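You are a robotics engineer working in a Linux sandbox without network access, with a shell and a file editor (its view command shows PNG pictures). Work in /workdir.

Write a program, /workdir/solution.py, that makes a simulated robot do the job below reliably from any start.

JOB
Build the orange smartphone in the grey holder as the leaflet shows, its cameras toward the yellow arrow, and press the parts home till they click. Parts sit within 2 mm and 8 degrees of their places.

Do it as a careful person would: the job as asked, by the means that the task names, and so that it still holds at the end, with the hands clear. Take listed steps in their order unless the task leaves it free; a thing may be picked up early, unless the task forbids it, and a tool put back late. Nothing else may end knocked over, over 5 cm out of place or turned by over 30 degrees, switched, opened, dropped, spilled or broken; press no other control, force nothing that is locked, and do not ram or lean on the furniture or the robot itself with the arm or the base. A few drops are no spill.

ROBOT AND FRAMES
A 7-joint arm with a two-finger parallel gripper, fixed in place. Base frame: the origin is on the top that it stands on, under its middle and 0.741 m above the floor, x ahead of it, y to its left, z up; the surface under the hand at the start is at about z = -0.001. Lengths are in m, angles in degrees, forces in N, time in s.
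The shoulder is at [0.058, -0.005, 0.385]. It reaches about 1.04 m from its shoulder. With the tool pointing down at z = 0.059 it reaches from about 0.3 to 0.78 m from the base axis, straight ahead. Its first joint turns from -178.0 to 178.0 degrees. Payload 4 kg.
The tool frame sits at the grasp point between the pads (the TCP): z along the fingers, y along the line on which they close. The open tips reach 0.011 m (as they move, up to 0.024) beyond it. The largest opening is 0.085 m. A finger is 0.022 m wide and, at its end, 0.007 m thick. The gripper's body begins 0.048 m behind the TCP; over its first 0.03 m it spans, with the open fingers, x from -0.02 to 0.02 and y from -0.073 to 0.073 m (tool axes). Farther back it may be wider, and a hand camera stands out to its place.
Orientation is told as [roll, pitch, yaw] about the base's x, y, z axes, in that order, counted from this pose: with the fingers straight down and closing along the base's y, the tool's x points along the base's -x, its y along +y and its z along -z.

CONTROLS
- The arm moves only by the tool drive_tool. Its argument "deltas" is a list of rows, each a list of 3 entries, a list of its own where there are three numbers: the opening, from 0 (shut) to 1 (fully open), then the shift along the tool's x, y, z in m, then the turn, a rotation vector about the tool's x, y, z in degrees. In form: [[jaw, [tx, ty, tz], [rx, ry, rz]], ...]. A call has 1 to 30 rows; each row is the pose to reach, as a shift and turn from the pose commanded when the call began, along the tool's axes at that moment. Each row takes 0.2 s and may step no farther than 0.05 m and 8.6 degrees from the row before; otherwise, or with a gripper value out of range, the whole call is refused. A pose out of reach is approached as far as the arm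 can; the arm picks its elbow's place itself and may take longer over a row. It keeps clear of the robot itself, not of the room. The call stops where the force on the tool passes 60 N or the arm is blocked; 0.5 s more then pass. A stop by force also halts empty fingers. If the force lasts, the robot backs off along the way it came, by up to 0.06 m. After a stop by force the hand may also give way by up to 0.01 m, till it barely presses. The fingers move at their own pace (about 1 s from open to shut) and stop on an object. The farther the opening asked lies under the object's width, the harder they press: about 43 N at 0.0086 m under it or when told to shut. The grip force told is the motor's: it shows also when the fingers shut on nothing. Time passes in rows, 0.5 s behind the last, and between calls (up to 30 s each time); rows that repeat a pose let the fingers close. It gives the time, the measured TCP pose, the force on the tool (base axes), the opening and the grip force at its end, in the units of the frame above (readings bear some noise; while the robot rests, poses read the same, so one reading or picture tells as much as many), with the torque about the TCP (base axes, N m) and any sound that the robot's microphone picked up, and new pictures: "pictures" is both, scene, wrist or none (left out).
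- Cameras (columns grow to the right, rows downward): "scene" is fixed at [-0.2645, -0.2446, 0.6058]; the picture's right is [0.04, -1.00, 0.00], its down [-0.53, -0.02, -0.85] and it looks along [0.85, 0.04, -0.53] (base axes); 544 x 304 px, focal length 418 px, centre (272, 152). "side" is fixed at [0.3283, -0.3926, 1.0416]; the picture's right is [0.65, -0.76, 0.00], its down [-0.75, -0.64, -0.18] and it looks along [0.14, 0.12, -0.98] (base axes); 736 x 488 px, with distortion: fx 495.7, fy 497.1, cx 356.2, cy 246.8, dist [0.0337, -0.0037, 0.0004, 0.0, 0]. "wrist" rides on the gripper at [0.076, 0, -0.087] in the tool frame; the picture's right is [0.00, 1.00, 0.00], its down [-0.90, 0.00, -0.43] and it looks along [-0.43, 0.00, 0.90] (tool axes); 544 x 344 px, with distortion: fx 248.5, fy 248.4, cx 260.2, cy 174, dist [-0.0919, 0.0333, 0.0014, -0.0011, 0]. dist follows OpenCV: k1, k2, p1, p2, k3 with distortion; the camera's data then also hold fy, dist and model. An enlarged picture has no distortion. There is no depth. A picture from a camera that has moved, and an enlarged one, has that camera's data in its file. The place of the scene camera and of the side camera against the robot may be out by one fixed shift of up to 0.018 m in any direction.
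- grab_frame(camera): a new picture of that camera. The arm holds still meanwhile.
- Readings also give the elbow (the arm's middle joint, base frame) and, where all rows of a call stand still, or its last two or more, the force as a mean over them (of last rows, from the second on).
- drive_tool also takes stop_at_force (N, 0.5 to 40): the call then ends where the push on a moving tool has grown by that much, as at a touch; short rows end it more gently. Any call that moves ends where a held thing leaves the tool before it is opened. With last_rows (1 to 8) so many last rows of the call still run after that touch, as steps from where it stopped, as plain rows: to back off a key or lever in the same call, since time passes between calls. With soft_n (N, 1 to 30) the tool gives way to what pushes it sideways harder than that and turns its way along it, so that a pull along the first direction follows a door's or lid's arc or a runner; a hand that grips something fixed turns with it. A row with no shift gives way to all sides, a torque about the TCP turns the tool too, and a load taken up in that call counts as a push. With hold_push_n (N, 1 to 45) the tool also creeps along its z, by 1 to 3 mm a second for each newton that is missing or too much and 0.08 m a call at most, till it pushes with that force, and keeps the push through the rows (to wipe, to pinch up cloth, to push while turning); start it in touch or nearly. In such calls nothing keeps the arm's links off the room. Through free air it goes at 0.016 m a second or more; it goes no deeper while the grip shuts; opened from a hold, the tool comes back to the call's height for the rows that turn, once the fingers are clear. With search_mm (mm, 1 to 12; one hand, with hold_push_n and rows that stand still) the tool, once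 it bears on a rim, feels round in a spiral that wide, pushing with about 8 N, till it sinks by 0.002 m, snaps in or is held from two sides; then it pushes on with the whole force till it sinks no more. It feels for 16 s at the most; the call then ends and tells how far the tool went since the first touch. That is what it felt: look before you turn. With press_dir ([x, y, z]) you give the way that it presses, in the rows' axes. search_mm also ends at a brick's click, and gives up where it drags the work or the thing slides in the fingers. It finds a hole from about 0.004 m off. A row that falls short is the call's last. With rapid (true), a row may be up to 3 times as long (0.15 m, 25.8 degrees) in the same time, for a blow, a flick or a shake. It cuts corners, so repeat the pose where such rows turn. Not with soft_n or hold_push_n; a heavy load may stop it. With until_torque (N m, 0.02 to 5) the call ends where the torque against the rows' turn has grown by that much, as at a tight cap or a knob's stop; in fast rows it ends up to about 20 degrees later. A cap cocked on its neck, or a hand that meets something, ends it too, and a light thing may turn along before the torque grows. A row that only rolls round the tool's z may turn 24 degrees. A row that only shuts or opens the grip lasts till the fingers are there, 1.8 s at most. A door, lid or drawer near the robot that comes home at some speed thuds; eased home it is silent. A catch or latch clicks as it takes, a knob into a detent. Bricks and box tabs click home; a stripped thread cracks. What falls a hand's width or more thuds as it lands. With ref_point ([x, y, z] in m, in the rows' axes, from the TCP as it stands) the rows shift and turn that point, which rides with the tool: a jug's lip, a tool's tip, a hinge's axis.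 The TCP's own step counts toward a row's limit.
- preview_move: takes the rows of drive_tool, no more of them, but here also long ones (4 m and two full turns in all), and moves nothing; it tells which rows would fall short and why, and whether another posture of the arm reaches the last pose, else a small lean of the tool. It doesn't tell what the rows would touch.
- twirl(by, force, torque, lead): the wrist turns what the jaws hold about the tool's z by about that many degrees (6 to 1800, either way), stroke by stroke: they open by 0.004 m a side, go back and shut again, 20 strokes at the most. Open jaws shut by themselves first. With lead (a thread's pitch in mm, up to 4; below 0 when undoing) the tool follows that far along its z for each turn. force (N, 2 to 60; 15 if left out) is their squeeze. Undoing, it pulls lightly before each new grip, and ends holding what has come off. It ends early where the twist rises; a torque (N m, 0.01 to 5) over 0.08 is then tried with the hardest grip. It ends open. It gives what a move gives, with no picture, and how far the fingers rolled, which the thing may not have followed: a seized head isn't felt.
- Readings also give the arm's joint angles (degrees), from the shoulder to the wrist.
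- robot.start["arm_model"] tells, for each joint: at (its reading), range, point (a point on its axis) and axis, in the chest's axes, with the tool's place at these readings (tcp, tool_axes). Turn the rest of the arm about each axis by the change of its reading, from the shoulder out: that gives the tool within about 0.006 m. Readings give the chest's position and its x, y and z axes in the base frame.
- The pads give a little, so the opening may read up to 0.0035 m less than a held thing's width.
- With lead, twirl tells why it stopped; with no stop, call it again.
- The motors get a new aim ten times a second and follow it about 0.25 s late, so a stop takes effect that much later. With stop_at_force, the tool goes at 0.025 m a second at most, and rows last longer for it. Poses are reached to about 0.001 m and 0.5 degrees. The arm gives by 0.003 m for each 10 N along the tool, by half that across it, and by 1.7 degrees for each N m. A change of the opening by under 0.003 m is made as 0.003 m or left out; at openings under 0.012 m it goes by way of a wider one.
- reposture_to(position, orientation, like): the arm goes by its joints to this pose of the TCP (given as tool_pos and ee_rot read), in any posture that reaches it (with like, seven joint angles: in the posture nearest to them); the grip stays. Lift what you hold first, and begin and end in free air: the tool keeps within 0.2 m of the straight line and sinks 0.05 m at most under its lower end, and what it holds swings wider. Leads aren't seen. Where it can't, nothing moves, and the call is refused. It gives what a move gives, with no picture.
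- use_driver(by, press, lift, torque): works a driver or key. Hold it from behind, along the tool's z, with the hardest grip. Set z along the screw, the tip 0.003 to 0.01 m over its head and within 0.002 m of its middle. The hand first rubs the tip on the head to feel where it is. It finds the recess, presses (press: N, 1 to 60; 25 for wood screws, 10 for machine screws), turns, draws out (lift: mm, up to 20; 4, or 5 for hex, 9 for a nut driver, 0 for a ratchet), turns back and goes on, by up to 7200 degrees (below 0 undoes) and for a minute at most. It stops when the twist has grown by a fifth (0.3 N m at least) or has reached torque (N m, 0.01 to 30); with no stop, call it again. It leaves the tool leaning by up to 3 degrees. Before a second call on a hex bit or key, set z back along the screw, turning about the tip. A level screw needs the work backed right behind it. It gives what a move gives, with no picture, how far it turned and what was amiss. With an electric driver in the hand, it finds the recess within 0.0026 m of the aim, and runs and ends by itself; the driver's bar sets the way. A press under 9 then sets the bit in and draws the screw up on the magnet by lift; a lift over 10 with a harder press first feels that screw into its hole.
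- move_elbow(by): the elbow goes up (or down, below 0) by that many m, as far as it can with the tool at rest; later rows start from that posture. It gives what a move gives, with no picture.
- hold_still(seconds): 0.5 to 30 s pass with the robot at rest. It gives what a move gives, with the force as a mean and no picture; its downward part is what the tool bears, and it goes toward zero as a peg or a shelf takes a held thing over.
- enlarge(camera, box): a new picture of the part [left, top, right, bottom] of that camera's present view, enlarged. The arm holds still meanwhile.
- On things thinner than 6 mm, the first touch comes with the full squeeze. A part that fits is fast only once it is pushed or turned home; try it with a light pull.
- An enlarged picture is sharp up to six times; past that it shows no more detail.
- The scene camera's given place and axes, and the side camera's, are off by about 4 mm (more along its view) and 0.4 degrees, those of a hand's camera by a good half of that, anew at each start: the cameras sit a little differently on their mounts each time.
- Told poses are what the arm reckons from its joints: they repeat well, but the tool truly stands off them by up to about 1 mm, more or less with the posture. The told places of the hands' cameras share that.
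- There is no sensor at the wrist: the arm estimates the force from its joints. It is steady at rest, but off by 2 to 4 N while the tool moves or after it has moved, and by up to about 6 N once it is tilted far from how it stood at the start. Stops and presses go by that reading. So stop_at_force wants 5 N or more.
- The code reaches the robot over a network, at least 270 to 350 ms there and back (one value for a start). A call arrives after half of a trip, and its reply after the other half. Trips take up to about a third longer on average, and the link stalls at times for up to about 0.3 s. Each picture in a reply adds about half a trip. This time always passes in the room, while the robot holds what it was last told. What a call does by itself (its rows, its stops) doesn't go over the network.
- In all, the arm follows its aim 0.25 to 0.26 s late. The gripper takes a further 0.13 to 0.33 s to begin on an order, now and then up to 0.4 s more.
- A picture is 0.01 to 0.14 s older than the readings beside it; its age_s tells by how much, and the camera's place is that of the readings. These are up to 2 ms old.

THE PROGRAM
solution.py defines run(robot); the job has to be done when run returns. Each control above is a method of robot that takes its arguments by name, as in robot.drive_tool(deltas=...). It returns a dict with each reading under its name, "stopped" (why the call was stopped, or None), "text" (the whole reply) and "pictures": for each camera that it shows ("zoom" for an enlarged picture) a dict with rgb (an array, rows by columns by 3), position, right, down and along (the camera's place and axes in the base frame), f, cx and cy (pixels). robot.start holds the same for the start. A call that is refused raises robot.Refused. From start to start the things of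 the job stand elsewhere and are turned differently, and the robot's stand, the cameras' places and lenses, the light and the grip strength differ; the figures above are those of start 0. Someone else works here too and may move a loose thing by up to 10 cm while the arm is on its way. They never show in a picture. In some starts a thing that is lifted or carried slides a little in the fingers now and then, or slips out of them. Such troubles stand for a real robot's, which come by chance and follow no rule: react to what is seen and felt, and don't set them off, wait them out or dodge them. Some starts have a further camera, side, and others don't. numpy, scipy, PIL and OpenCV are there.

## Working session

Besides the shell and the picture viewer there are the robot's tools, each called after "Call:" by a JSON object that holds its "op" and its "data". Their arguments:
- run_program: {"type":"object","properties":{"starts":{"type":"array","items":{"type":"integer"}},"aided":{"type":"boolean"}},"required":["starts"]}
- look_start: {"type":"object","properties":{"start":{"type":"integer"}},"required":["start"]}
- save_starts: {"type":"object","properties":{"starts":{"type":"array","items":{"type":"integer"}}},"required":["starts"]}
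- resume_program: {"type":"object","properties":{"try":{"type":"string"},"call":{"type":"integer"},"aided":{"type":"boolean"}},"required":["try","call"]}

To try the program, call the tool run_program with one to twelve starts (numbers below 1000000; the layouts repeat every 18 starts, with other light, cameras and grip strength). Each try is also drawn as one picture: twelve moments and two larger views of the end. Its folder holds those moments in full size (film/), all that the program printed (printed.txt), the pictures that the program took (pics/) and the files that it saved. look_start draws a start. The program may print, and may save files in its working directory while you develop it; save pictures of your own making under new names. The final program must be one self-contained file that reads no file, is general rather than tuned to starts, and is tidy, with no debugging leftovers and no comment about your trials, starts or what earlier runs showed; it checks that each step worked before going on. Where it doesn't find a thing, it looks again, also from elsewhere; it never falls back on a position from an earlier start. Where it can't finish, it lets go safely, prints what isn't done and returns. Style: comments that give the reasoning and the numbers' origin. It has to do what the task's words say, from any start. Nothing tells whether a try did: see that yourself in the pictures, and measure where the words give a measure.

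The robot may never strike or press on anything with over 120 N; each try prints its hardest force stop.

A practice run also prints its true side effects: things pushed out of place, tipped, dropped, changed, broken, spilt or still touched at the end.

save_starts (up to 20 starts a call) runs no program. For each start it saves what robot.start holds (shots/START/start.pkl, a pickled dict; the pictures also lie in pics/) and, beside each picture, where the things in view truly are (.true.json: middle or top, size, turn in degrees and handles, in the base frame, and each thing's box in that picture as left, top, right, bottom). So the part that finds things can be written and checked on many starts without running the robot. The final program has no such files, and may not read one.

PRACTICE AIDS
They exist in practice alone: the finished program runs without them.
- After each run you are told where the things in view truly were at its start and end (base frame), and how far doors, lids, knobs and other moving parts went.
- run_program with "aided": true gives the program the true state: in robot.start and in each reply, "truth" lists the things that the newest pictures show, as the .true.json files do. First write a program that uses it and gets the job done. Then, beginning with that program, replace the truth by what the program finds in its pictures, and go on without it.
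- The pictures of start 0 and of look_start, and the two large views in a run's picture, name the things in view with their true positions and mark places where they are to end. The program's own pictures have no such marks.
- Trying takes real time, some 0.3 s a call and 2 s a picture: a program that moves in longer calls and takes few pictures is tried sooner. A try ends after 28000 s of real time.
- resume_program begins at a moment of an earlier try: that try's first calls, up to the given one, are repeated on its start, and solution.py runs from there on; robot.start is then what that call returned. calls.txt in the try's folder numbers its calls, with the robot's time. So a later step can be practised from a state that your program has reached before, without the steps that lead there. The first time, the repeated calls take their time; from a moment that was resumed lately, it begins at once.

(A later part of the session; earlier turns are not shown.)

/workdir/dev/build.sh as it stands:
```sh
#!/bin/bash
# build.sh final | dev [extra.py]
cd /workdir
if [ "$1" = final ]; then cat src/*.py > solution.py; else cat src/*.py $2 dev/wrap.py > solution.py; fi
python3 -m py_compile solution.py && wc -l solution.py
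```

```bash
cd /workdir && sed -i 's/"real":1200/"real":2700/' dev/cfg.json && dev/build.sh dev dev/x17.py && rm -f STOP && cat src/4_arm.py
```

```text
1963 solution.py

# ------------------------------------------------------------------- the arm

OPEN, PAD = 85.0, 11.0  # the widest opening, and half a finger's width
GIVE = 2.3  # N for each mm that the hand is sent on past a touch


def fingertip(opening):
    """How far the tips reach beyond the TCP; they swing on links 57.5 mm long, and give when pressed together."""
    return np.sqrt(57.5 ** 2 - (opening / 2 - 5.5) ** 2) - 33.4 - 0.3 * (opening < 1)


def line(A, B, step=40.0, turn=8.0):
    """Poses from A (left out) to B, one for each row."""
    shift, turning = B[:3, 3] - A[:3, 3], turn_of(inv(A) @ B)
    n = int(max(norm(shift) / step, norm(turning) / turn)) + 1
    return [pose(shift * k / n) @ A @ pose(turn=turning * k / n) for k in range(1, n + 1)]


def raised(T, by):
    return level(z=by) @ T


class Arm:
    """Moves the tool and takes pictures with the wrist camera."""

    def __init__(self, robot):
        self.robot, self.jaw, self.clicks = robot, OPEN, 0
        start = robot.start
        self.read(start)
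        self.lens = start["pictures"]["wrist"]
        self.mount = inv(self.T) @ told_pose(self.lens)
        joints = (np.array(start["arm_model"]["point"]) @ start["chest axes"] + start["chest position"]) * 1000
        self.shoulder = np.append(joints[0, :2], joints[1, 2])
        self.links = norm(np.diff([joints[1], joints[3], joints[5], self.T[:3, 3]], axis=0), axis=1)
        upper, fore, _ = self.links
        # The wrist's distance from the shoulder with the elbow almost folded, and almost straight.
        bends = np.radians([start["arm_model"]["range"][3][1] - 1, 16])
        self.spans = np.sqrt(upper ** 2 + fore ** 2 + 2 * upper * fore * np.cos(bends))

    def read(self, reply):
        self.T = pose(np.array(reply["tool_pos"]) * 1000)
        self.T[:3, :3] = Rotation.from_euler("xyz", reply["ee_rot"], degrees=True).as_matrix() @ DOWN[:3, :3]
        self.opening, self.squeeze, self.stopped = reply["opening"] * 1000, reply["gripper_force"], reply["stopped"]
        self.joints, self.force = np.array(reply["joint angles"]), np.array(reply["contact_force"])
        heard = str(reply.get("heard"))
        self.clicks += heard.count("snap") + heard.count("click") - heard.count("pop")  # a catch pops as it lets go

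    def command(self, control, may_stop=False, **arguments):
        try:
            self.read(getattr(self.robot, control)(**arguments))
        except self.robot.Refused as refusal:
            raise Trouble(f"the robot refused: {refusal}") from refusal
        if self.stopped and not may_stop:
            raise Trouble(f"the arm {self.stopped}")

    def holds(self):
        return self.opening > 0.6 and self.squeeze > 8

    def bears(self):
        return self.force[2] > 9  # the estimate may be off by 6 N

    def wrist(self, T):
        return carry(T, (0, 0, -self.links[2])) - self.shoulder

    def heading(self, T):
        """The yaw at which the last joint is in the middle of its range (the camera faces outward)."""
        x, y, _ = self.wrist(T)
        return np.degrees(np.arctan2(y, x)) + 180

    def twist(self, T):
        return wrap(yaw_of(T) - self.heading(T))

    def leeway(self, T):
        """How far a pose is within reach."""
        span = norm(self.wrist(T))
        return min(span - self.spans[0], self.spans[1] - span)

    def bend(self, T):
        """How far the wrist is bent in a pose, with the elbow up."""
        (upper, fore, _), wrist = self.links, self.wrist(T)
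        span = norm(wrist)
        slope = np.arcsin(wrist[2] / span) - np.arccos(min((span ** 2 + fore ** 2 - upper ** 2) / (2 * span * fore), 1))
        return np.degrees(np.arccos(np.append(wrist[:2] / norm(wrist[:2]) * np.cos(slope), np.sin(slope)) @ T[:3, 2]))

    def within_reach(self, T):
        wrist = self.wrist(T)
        radius = np.clip(norm(wrist[:2]), *np.sqrt(np.maximum(self.spans ** 2 - wrist[2] ** 2, 0)))
        return level(*wrist[:2] * (radius / norm(wrist[:2]) - 1)) @ T

    def upright(self, x, y, z, twist=0.0):
        return level(x, y, z, self.heading(level(x, y) @ DOWN) + twist) @ DOWN

    def drive(self, poses, rest=3, **options):
        """Rows count from the measured pose, so that a call that fell short does not mislead the next.

        The arm lags behind its aim, so the last pose is held for `rest` more rows before it is read.
        """
        steps = [inv(self.T) @ T for T in poses + poses[-1:] * rest]
        rows = [[self.jaw / OPEN, (S[:3, 3] / 1000).tolist(), turn_of(S).tolist()] for S in steps]
        self.command("drive_tool", bool(options), deltas=rows, **options)

    def is_at(self, T, slack):
        miss = inv(self.T) @ T
        return norm(miss[:3, 3]) < slack and norm(turn_of(miss)) < slack / 2

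    def follow(self, poses):
        """Drives along a path through free air; returns whether the arm kept to it."""
        for k in range(0, len(poses), 25):
            path = [self.T] + line(self.T, poses[k], 48, 8.5) + poses[k + 1:k + 25]
            self.drive(path[1:])
            if norm(self.force) > 13:  # twice what the estimate may be off by
                back = path[np.argmin([norm((T - self.T)[:3, 3]) for T in path[1:]])::-1][:4]
                self.drive(line(self.T, back[0]) + back[1:])
                raise Trouble("the hand met something")
            if not self.is_at(path[-1], 12):
                return False
        return True

    def move(self, T, step=40.0):
        for _ in range(3):
            self.follow(line(self.T, T, step))
            if self.is_at(T, 2.5):
                return
        raise Trouble("the arm does not get to its aim")

    def rise(self, by):
        self.drive(line(self.T, raised(self.T, by), 10))

    def grip(self, opening):
        self.jaw = float(np.clip(opening, 0, OPEN))
        self.drive([self.T], rest=0)

    def travel(self, goal, height):
        """Goes up, across at `height` and down to the goal, turning the way that the last joint allows."""
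        A, B = (self.within_reach(raised(T, max(height - T[2, 3], 0))) for T in (self.T, goal))
        wound = self.joints[4] + self.joints[6]
        twist = wound + wrap(self.twist(A) - wound)
        turning = self.heading(B) - self.heading(A) + self.twist(B) - twist
        leans = [turn_of(level(yaw=-yaw_of(T)) @ T @ DOWN) for T in (A, B)]
        change = leans[1] - leans[0]
        way = np.linspace(0, 1, int(max(apart(A, B) / 30, (abs(turning) + min(norm(change), 15)) / 8)) + 2)
        shares = [(t, t) for t in way]
        if norm(change) > 15:  # a leaning hand sweeps wide, so the way is made at the least lean
            least = np.clip(-leans[0] @ change / (change @ change), 0, 1)
            lean = np.linspace(0, 1, int(norm(change) / 6) + 2)
            shares = [(0, s) for s in lean[lean < least]] + [(t, least) for t in way] + [(1, s) for s in lean[lean > least]]
        across = [self.within_reach(level(*A[:3, 3] * (1 - t) + B[:3, 3] * t, yaw_of(A) + turning * t)
                                    @ pose(turn=leans[0] * (1 - s) + leans[1] * s) @ DOWN) for t, s in shares]
        path = [T for ends in zip([self.T, A] + across, [A] + across) for T in line(*ends, turn=8.4)]
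        # The elbow and the wrist drift round over many moves; they are put back while the hand is empty.
        if not self.follow(path) or not self.holds() and (abs(self.joints[2]) > 40 or abs(self.joints[4]) > 100):
            self.reposture(self.within_reach(raised(B, 50)))
        if not self.is_at(goal, 2.5):
            self.move(goal)

    def reposture(self, T):
        if self.T[2, 3] < T[2, 3] - 5:
            self.follow(line(self.T, self.within_reach(raised(self.T, T[2, 3] - self.T[2, 3]))))
        angles = Rotation.from_matrix((T @ DOWN)[:3, :3]).as_euler("xyz", degrees=True)
        with contextlib.suppress(self.robot.Refused):  # the posture that the arm has may still do
            self.read(self.robot.reposture_to(position=(T[:3, 3] / 1000).tolist(), orientation=angles.tolist(),
                                              like=[self.heading(T) - 180, 45, 0, 95, 0, 40, self.twist(T)]))

    def jog(self, goal, points, slack, lift=0.0):
        """One try at bringing points that ride with the tool within `slack` (x, y, z) of their goal.

        The arm ignores steps under a millimetre, and after a larger one it lands some 0.25 mm long
        or short. So it rises by `lift`, steps to and fro along each axis that is still off,
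        and comes back. Returns whether it had to.
        """
        here = carry(self.T, points)
        misses = carry(goal, points) - here
        move, middle = misses.mean(0), here.mean(0)
        off = abs(move) > slack
        askew = (abs(misses - move) > np.maximum(slack, 0.2)).any()
        if not (askew or off.any()):
            return False
        move *= off * np.where(abs(move) > 0.9, 1, 0.7)  # small misses are partly chance
        there = pose(middle + move, askew * 0.8 * turn_of(goal @ inv(self.T))) @ pose(-middle) @ self.T
        if askew or off[:2].any():
            over = raised(there, lift)
            aside = pose(1.6 * off) @ over @ level(yaw=1.2 * askew)
            path = [over] * bool(lift) + line(raised(self.T, lift), aside) + [aside, over, over]
        else:
            path = [raised(there, 1.6)] * 2
        self.drive(path + [there])
        return True

    def settle(self, goal, points, slack, lift=0.0):
        """Jogs until the goal is met, the hand bears on something, or what it holds gives way."""
        opening = self.opening
        for k in range(12):
            if self.bears() or self.opening < opening - 2 or not self.jog(goal, points, np.multiply(slack, 1 + k / 10), lift):
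                return

    def touch(self, depth, force=6.0):
        """Sinks slowly until something bears; returns whether it did."""
        self.drive(line(self.T, raised(self.T, -depth), max(1.0, depth / 29)), rest=0, stop_at_force=force)
        return bool(self.stopped)

    def fingers(self):
        """Boxes round the pads, their backs and their links."""
        half, tip, boxes = self.opening / 2, fingertip(self.opening), []
        for T in (self.T, self.T @ level(yaw=180)):
            boxes += [(T, np.array([-12, half - 0.2, tip - 40]), np.array([12, half + 8, tip + 0.5])),
                      (T, np.array([-9, half + 6, tip - 40]), np.array([9, half + 17, tip - 4])),
                      (T, np.array([-20, max(half - 6, min(half, 9)), -80]), np.array([20, half + 50, tip - 38]))]
        return boxes

    def look(self, points=None):
        """A picture of the given points, as large as it gets, or of the whole view."""
        camera, size = self.T @ self.mount, np.array(self.lens["rgb"].shape[1::-1])
        low, high = np.zeros(2), size
        if points is not None:
            q = carry(inv(camera), points)
            pixels = (self.lens["cx"], self.lens["cy"]) + self.lens["f"] * q[:, :2] / np.maximum(q[:, 2:], 1)
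            low, high = np.clip([pixels.min(0), pixels.max(0)], 0, size)
        extent = size * max(((high - low) / size).max(), 1 / 6)
        corner = np.clip((low + high - extent) / 2, 0, size - extent)
        reply = self.robot.enlarge(camera="wrist", box=[int(v) for v in (*corner, *(corner + extent))])
        return View(reply["pictures"]["zoom"], camera, self.fingers())
```

```bash
cd /workdir && cat src/5_bench.py
```

```text
# ----------------------------------------------------------------- the bench

MAT, STAND = 3.8, 7.0  # a mat's thickness, and the height of the stands that carry the parts on it
SURVEY = 310.0  # the TCP's height for looking round, above the leaflets
CARRY = 72.0  # the TCP's height above the table on the way, clear of the finished phone
LIKELY, SURE = 0.45, 0.7  # the least score of a thing that is partly hidden, and the most that another thing gets
TILE = 130.0  # so much of the table shows the smallest part well enough in one picture
CELL, REACH = 1.5, 800  # the size of a cell in the map of the table, and how many there are to each side
FLAT = (2, 2, 0.01, 0.1, 0.1, 5)  # how far off the pose of a level thing at a known height may be
HELD = (2, 2, 0.01, 0.5, 0.5, 2)  # the same for a part between the pads
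AFAR = (4, 4, 1.5, 0.1, 0.1, 5)  # the same for a level thing seen from high up, whose size tells little of its height
LEVEL = (4, 4, 4, 0.1, 0.1, 5)  # the same for a level thing seen from close by
FREE = (6, 6, 6, 8, 8, 5)  # the same for a thing that lies anyhow
# Points on the outside of the hand and its camera, and of the wrist behind them, in the tool's axes.
HULL = np.array([(93, 0, -93), (80, 25, -85), (80, -25, -85), (-51, 0, -78), (45, 0, -150), (-45, 0, -150)]
                + [(0, side * y, z) for side in (1, -1) for y, z in ((45, -20), (70, -55), (45, -150))])
WRIST = np.array([(0, y, z) for y in (-55, 55) for z in (-230, -310, -390)])
# What a wide view shows at a pixel: bare table; that or the kit's mats; that or anything that they surround.
BARE, FLOORING, LOW = range(3)


def floor_masks(view):
    """The table is the commonest colour with little red in it; the mats have still less."""
    tint = hue(cv2.blur(view.rgb, (3, 3)))[0]
    cool = tint[(tint[..., 0] < -0.1) & (tint[..., 1] > tint[..., 2] + 0.08)]
    table = np.median(cool, axis=0) if len(cool) else np.array([-0.3, 0.2, 0.1])
    bare = (norm(tint - table, axis=2) < 0.11).astype(np.uint8)
    plain = cv2.morphologyEx(bare | (tint[..., 0] < table[0]), cv2.MORPH_OPEN, np.ones((5, 5)))
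    return cv2.medianBlur(bare, 3), cv2.morphologyEx(plain, cv2.MORPH_CLOSE, np.ones((19, 19))), binary_fill_holes(plain)


class Bench:
    """Finds things, and keeps track of where they are and where there is room."""

    def __init__(self, robot, arm):
        self.robot, self.arm = robot, arm
        self.at = {}  # the latest pose of each thing whose place is known
        self.last = {}  # where each lost part was last
        self.fallen = set()  # the parts that may not be face up
        self.shapes = {}  # the shape that each part shows
        self.stands = {}  # boxes round the stands that parts were taken from
        self.mirages = []  # (part, pose) where a closer look did not find it
        self.overviews = []  # (wide view, its three masks)
        self.table = 0.0
        self.mats = np.zeros((2 * REACH + 1,) * 2)  # a map of the table; positive where the latest views show a mat

    def shape(self, part):
        return self.shapes.get(part, part)

    def note(self, part, shape, T):
        """The kit is laid out the way round that it goes in, so of like turns the one nearest to the holder's is taken."""
        if shape.folds:
            askew = yaw_of(T) - yaw_of(self.at[HOLDER])
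            turn = wrap(askew, 360 / shape.folds) - askew
        elif tilt_of(T) > 10:  # a round part that leans is to be taken across its level diameter
            turn = np.degrees(np.arctan2(T[2, 1], T[2, 0]))
        else:  # and a level one square to the stands near it, or the fingers might take its own stand along
            nearest = min((box[0] for box in self.fixtures()), key=lambda P: apart(P, T))
            turn = (yaw_of(nearest) - yaw_of(T)) * (shape is part)
        self.at[part], self.shapes[part] = T @ level(yaw=turn), shape

    def lose(self, part, T):
        self.at.pop(part, None)
        self.last[part] = T

    def find_holder(self):
        """The fixed cameras suggest where the holder is and the hand's camera confirms it."""
        def suggestions():
            for camera in sorted(set(self.robot.start["pictures"]) - {"wrist"}):
                view = View(self.robot.grab_frame(camera=camera)["pictures"][camera])
                yield from (s.T for s in spot(view, HOLDER, level(450, 0, self.table), 850)[:2] if s.score > 0.3)
            for bearing, distance in itertools.product((0, -40, 40, -80, 80), (400, 650)):
                yield level(yaw=bearing) @ level(distance, 0, self.table)

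        for guess in suggestions():
            view = self.oversee(guess[:3, 3])
            for sighting in spot(view, HOLDER, guess, 250, spread=(5, 5, 10, 0.1, 0.1, 5)):
                # Nothing but the arrow tells its two ends apart.
                ways = [flattened(sighting.T) @ level(yaw=yaw) for yaw in (0, 180)]
                arrows = [likeness(view, ARROW, T @ level(y=HOLDER.faces[-1].y)) for T in ways]
                if sighting.score > 0.5 and max(arrows) > min(arrows) + 0.15:
                    self.at[HOLDER], self.table = ways[np.argmax(arrows)], sighting.T[2, 3]
                    return
        raise Trouble("the holder is not in sight")

    def oversee(self, point):
        """Takes a wide view from high above a point, or from as near to that as the arm gets."""
        arm = self.arm
        out = point[:2] - arm.shoulder[:2]
        place = arm.shoulder[:2] + out * np.clip(norm(out), 300, 670) / norm(out)
        arm.jaw = 0
        arm.travel(arm.upright(*place, SURVEY, np.copysign(90, arm.joints[6])), SURVEY)
        view = arm.look()
        self.chart(view)
        return view

    def chart(self, view):
        masks = floor_masks(view)
        self.overviews.append((view, masks))
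        mats = cv2.morphologyEx((masks[FLOORING] > masks[BARE]).astype(np.uint8), cv2.MORPH_OPEN,
                                cv2.getStructuringElement(cv2.MORPH_ELLIPSE, (13, 13)))
        (column, row), n = (view.T[:2, 3] / CELL).astype(int), 220
        points = lattice(level(column * CELL, row * CELL), n, CELL, self.table + MAT / 2)
        votes = cv2.remap(2.0 * mats - 1, view.pixels(points).astype(np.float32), None, cv2.INTER_LINEAR)
        window = self.mats[REACH + row - n:REACH + row + n + 1, REACH + column - n:REACH + column + n + 1]
        window += 0.6 * view.shows(points) * (votes - window)

    def tiles(self, near, half):
        """Enlarged pictures of the table round the holder, outward from `near`, each with the pose of its middle."""
        tiles = carry(self.at[HOLDER], [(x * TILE, y * TILE, 0) for x in range(-3, 4) for y in (-2, -1, 0, 1)])
        tiles = [near] + [t for t in tiles if norm(t[:2] - near[:2]) > 30]
        while tiles:
            # The hand stays where it is for as long as that gives a good view of some tile.
            offsets = abs(carry(inv(self.arm.T), tiles))
            handy = (offsets[:, 0] < 55) & (offsets[:, 1] < 210) & (self.arm.T[2, 3] > SURVEY - 10)
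            k = np.argmin(norm(tiles - near, axis=1) - 1000 * handy)
            tile = tiles.pop(k)
            if not handy[k]:
                try:
                    self.oversee(tile)
                except Trouble as trouble:
                    print(f"{trouble}; looking elsewhere")
                    continue
            middle = level(*tile[:2], self.table + 6, yaw_of(self.arm.T))
            yield self.arm.look(carry(middle, [(x, y, 0) for x in (-half, half) for y in (-half, half)])), middle

    def survey(self, parts):
        """Looks over the table until each of the parts has been seen clearly."""
        best = dict.fromkeys(sorted(parts, key=lambda part: -part.size.prod()), LIKELY)
        half = TILE / 2 + 20 + 0.7 * min(part.size.max() for part in parts)
        for view, middle in self.tiles(self.at[HOLDER][:3, 3], half):
            for sighting in (s for part in best if best[part] < SURE for s in spot(view, part, middle, half + 15, spread=AFAR)):
                part, z = sighting.shape, np.clip(sighting.T[2, 3], self.table, self.table + MAT + STAND)
                T = view.slide(flattened(sighting.T), z)
                # Screws, pockets and chips look like small parts, and these like each other.
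                unsure = [p for p in parts if best[p] < SURE or p.size.max() < 30]
                if not self.may_lie_at(T, LOW) or part.size.max() < 30 and not self.vacant(T[:3, 3], 0, *unsure):
                    continue
                rivals = [p for p in parts if p is part or p in self.at and apart(self.at[p], T) < 6]
                score, bar = sighting.seen_in(view), max(best[p] for p in rivals)
                if score < max(bar - 0.1, 0.3) or bar > 0.85:
                    continue
                close = self.arm.look(carry(T, part.corners(16)))
                score = max([s.seen_in(close) for s in spot(close, part, T, 5, 8, AFAR)], default=0)
                if score > bar:
                    for rival in rivals:
                        best[rival] = LIKELY
                        self.at.pop(rival, None)
                    best[part] = score
                    self.note(part, part, T)
            if min(best.values()) >= SURE:
                return

    def may_lie_at(self, T, layer):
        """Rules out the pictures on the leaflets, and with FLOORING also other people's things."""
        return self.seen_against(T[None, :3, 3], layer).max() > 0 or apart(T, self.at[HOLDER]) < 100

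    def credit(self, part, shape, T):
        """How far a sighting is to be believed, going by where it is."""
        def alike(face):
            return norm(hue(face.colour)[0] - hue(shape.faces[0].colour)[0]) < 0.4

        # The top of another thing may look like the part; any patch of like colour may look like its plain back.
        patches = [(P @ level(face.x, face.y), face.w * face.h) for thing, P in self.at.items()
                   if thing is not part and apart(T, P) < 100 and (thing in (HOLDER, FRAME) or not self.covered(thing))
                   for face in (thing.faces[:1] if shape is part and thing is not HOLDER else thing.faces) if alike(face)]
        if shape is not part:
            patches += [(P @ level(*np.add(low, high) / 2), np.subtract(high, low)[:2].prod()) for P, low, high in self.fixtures()]
        twin = any(apart(T, P) < 5 and 0.35 < area / shape.size.prod() < 2 for P, area in patches)
        twin |= shape is not part and not self.vacant(T[:3, 3], 0, part, FRAME, *(
            thing for thing in self.at if thing.faces[0].colour != shape.faces[0].colour))
        misled = sum(p is part and apart(T, P) < 5 for p, P in self.mirages)
        return self.may_lie_at(T, LOW if shape is part else FLOORING) * 0.55 ** twin * 0.85 ** misled

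    def search(self, part):
        """Finds a lost part, however it lies. What might be it is enlarged and read, outward from where it was."""
        near, half = self.last.get(part, self.at[HOLDER]), TILE / 2 + 12 + 0.7 * part.size.max()
        best, read = Sighting(0.4, None, None), []
        self.fallen.add(part)
        for k, (view, middle) in enumerate(self.tiles(near[:3, 3], half)):
            on_holder = apart(middle, self.at[HOLDER]) < half + 60
            hints = [s.T for z in (0, BED)[:1 + on_holder] for shape in [part] + part.overturned
                     for s in spot(view, shape, raised(middle, z), half + 15, spread=AFAR)
                     if s.score > (0.25 if shape is part else 0.45) and self.credit(part, shape, self.land(view, s.T)) > 0.6]
            hints += [T for T in blobs(view, part, middle, half) if apart(T, self.at[HOLDER]) > 30
                      and self.credit(part, part.overturned[0], self.land(view, T)) > 0.6 and self.vacant(T[:3, 3], 2, HOLDER)]
            for T in [flattened(near)] * (k == 0) + [self.land(view, T) for T in hints]:
                if best.score < 0.65 and not any(apart(T, P) < 6 for P in read):
                    read.append(T)
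                    close = self.arm.look(carry(T, part.corners(16)))
                    for sighting in self.readings(part, close, T, 6 + part.size.max() / 8):
                        P = self.land(close, flattened(sighting.T))
                        score = sighting.score * self.credit(part, sighting.shape, P) * (1 - apart(P, near) / 2000)
                        if score > best.score:
                            best = Sighting(score, P, sighting.shape)
            if best.score > (0.65 if k < 4 else 0.55):
                break
        if best.T is None:
            raise Trouble(f"the {part.name} is not in sight")
        self.note(part, part, best.T)  # how it lies is left to a closer look
        if best.shape is part and best.score > SURE:
            self.fallen.discard(part)

    def land(self, view, T):
        """Moves a pose along the line of sight onto whatever is known to be there."""
        ray = np.array([view.slide(T, self.table + z) for z in np.arange(36.5, -1, -1)])
        return ray[np.argmax(self.depths(ray[:, :3, 3], None) > 0)]

    def readings(self, part, view, T, radius):
        """How a part may lie within `radius` of T, going by one picture; the likeliest way comes first."""
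        low = flattened(self.land(view, T))
        heights = {3 * round(z / 3) for z in (T[2, 3], low[2, 3], self.table + MAT + STAND)}
        flat = [view.slide(flattened(T), z) for z in heights]
        leaning = [raised(low, 4) @ level(yaw=yaw) @ pose(turn=(0, tilt, 0)) for yaw in range(0, 360, 45)
                   for tilt in (20, 40, 58) if np.sin(np.radians(tilt)) * part.size.min() < BED]
        found = []
        # A plain shape also fits the outline of the part face up, so it has to fit much better.
        ways = [([part], flat + [T] * int(tilt_of(T) > 3), FREE, 1), ([part], leaning, FREE, 0.9),
                (part.overturned[:1], flat, FREE, 0.8), (part.overturned[1:], flat, LEVEL, 0.78)]
        for shapes, guesses, spread, weight in ways if part in self.fallen else ways[:2]:
            if not any(s.score > SURE and s.shape is part for s in found):
                found += [Sighting(s.score * weight, s.T, shape) for shape in shapes for guess in guesses
                          for s in spot(view, shape, guess, radius, spread=spread)[:1]
                          if shape is not part or part not in self.fallen or shows_face(view, part, s.T)]
        return sorted((s for s in found if s.score > LIKELY), key=lambda s: -s.score)

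    def examine(self, part):
        """Measures a loose part from close by, however it lies and whatever it lies on; returns the view."""
        arm, T = self.arm, self.at[part]
        self.lose(part, T)
        view = arm.look(carry(T, part.corners(16)))
        found = self.readings(part, view, T, 16)
        if not found:
            self.mirages.append((part, T))
            raise Trouble(f"the {part.name} is not where it was")
        T, shape = found[0].T, found[0].shape
        if shape is part and tilt_of(T) > 10 and part.size.max() < 30:
            # In one picture a small thing's tilt looks like its mirror image; a second picture tells them apart.
            here = arm.T
            arm.move(arm.within_reach(pose(45 * flattened(here)[:3, 0]) @ here))
            views = [view, arm.look(carry(T, part.corners(16)))]
            arm.move(here)
            T = max((fit(part, views, s.T, FREE, 2) for s in found[:8] if s.shape is part), key=lambda f: f[1])[0]
        if shape is not part:  # a bare outline tells little of the distance
            T = flattened(fit(shape, [view], self.land(view, flattened(T)), FLAT, 2)[0])
        # The tilt of a small thing is uncertain: it counts only if it lifts a corner noticeably.
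        elif np.ptp(carry(T, shape.corners())[::2, 2]) < 1.5 or tilt_of(T) < 1.5:
            T = flattened(fit(shape, [view], flattened(T), LEVEL)[0])
            T = view.slide(T, max(T[2, 3], self.table))
            self.fallen.discard(part)
        if shape in part.overturned[1:]:
            T, shape = on_side(view, part, shape, T), part
        self.note(part, shape, T)
        return view

    def fixtures(self):
        return [(self.at[HOLDER], low, high) for low, high in HOLDER_BOXES] + list(self.stands.values())

    def covered(self, part):
        return self.overlap(carry(self.at[part], [(0, 0, part.height)]), part) > 0

    def hidden(self, part, T):
        """The share of a part's corners that other things hide from the camera of a hand at T."""
        top = carry(self.at[part], self.shape(part).corners(-1)[1::2])
        rays = top + np.linspace(0.02, 0.16, 8)[:, None, None] * ((T @ self.arm.mount)[:3, 3] - top)
        return (self.depths(rays.reshape(-1, 3), part).reshape(-1, 4).max(0) > 0).mean()

    def on_mat(self, points):
        column, row = np.clip(points[:, :2] / CELL + REACH + 0.5, 0, 2 * REACH).astype(int).T
        return self.mats[row, column] > 0

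    def depths(self, points, but):
        """How far each point would have to rise to be clear of the table, the mats and all things but one."""
        depths = self.table + MAT * self.on_mat(points) - points[:, 2]
        boxes = self.fixtures() + [self.shape(thing).box(T, 0.3) for thing, T in self.at.items() if thing not in (HOLDER, but)]
        span = norm(np.ptp(points, axis=0)) + 110
        for T, low, high in boxes:
            if norm(T[:2, 3] - points[0, :2]) < span:
                q = carry(inv(T), points)
                over = ((q[:, :2] > low[:2]) & (q[:, :2] < high[:2])).all(1) & (tilt_of(T) < 50 or q[:, 2] > low[2])
                sunk = T is self.at.get(FRAME) and np.max([face.depth(q[over]) for face in FRAME.faces[2:]], 0) > 1
                depths[over] = np.maximum(depths[over], high[2] - (RIM - FLOOR) * sunk - q[over, 2])
        return depths

    def overlap(self, points, but):
        return self.depths(points, but).max()

    def vacant(self, points, margin, *but):
        """Whether points, seen from above, are `margin` clear of all known things but some."""
        return np.all([(abs(carry(inv(flattened(T)), points)[..., :2]) > self.shape(thing).size / 2 + margin).any(-1)
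                       for thing, T in self.at.items() if thing not in but], 0)

    def seen_against(self, points, layer):
        """For each wide view, 1 where it shows a point against that layer, -1 against anything else, 0 if not at all."""
        votes = []
        for view, masks in self.overviews:
            column, row = np.moveaxis(np.clip(view.pixels(points), 0, view.shape - 1).round().astype(int), -1, 0)
            votes.append(view.shows(points) * (2 * masks[layer][row, column].astype(int) - 1))
        return np.array(votes)

    def bare(self, points, but=None):
        return (self.seen_against(points, BARE).sum(0) > 0) & ~self.on_mat(points) & self.vacant(points, 3, but)

    def doubts(self, T):
        """How many points of the hand would be where the camera has not seen through to the table."""
        return (self.seen_against(carry(T, HULL), LOW).max(0) < 1).sum()

    def roomy(self, T, but):
        """Whether a hand that leans far has only low things under it, and only flooring where it comes close."""
        points = carry(T, np.vstack([HULL, WRIST]))
        below, heights = points * (1, 1, 0) + (0, 0, self.table), points[:, 2] - self.table
        return (((self.seen_against(below, LOW).max(0) > 0) | (heights > 280))
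                & ((self.seen_against(below, FLOORING).max(0) > 0) | (heights > 50))
                & (self.bare(below, but) | (heights > MAT + STAND + 10))).all()
```

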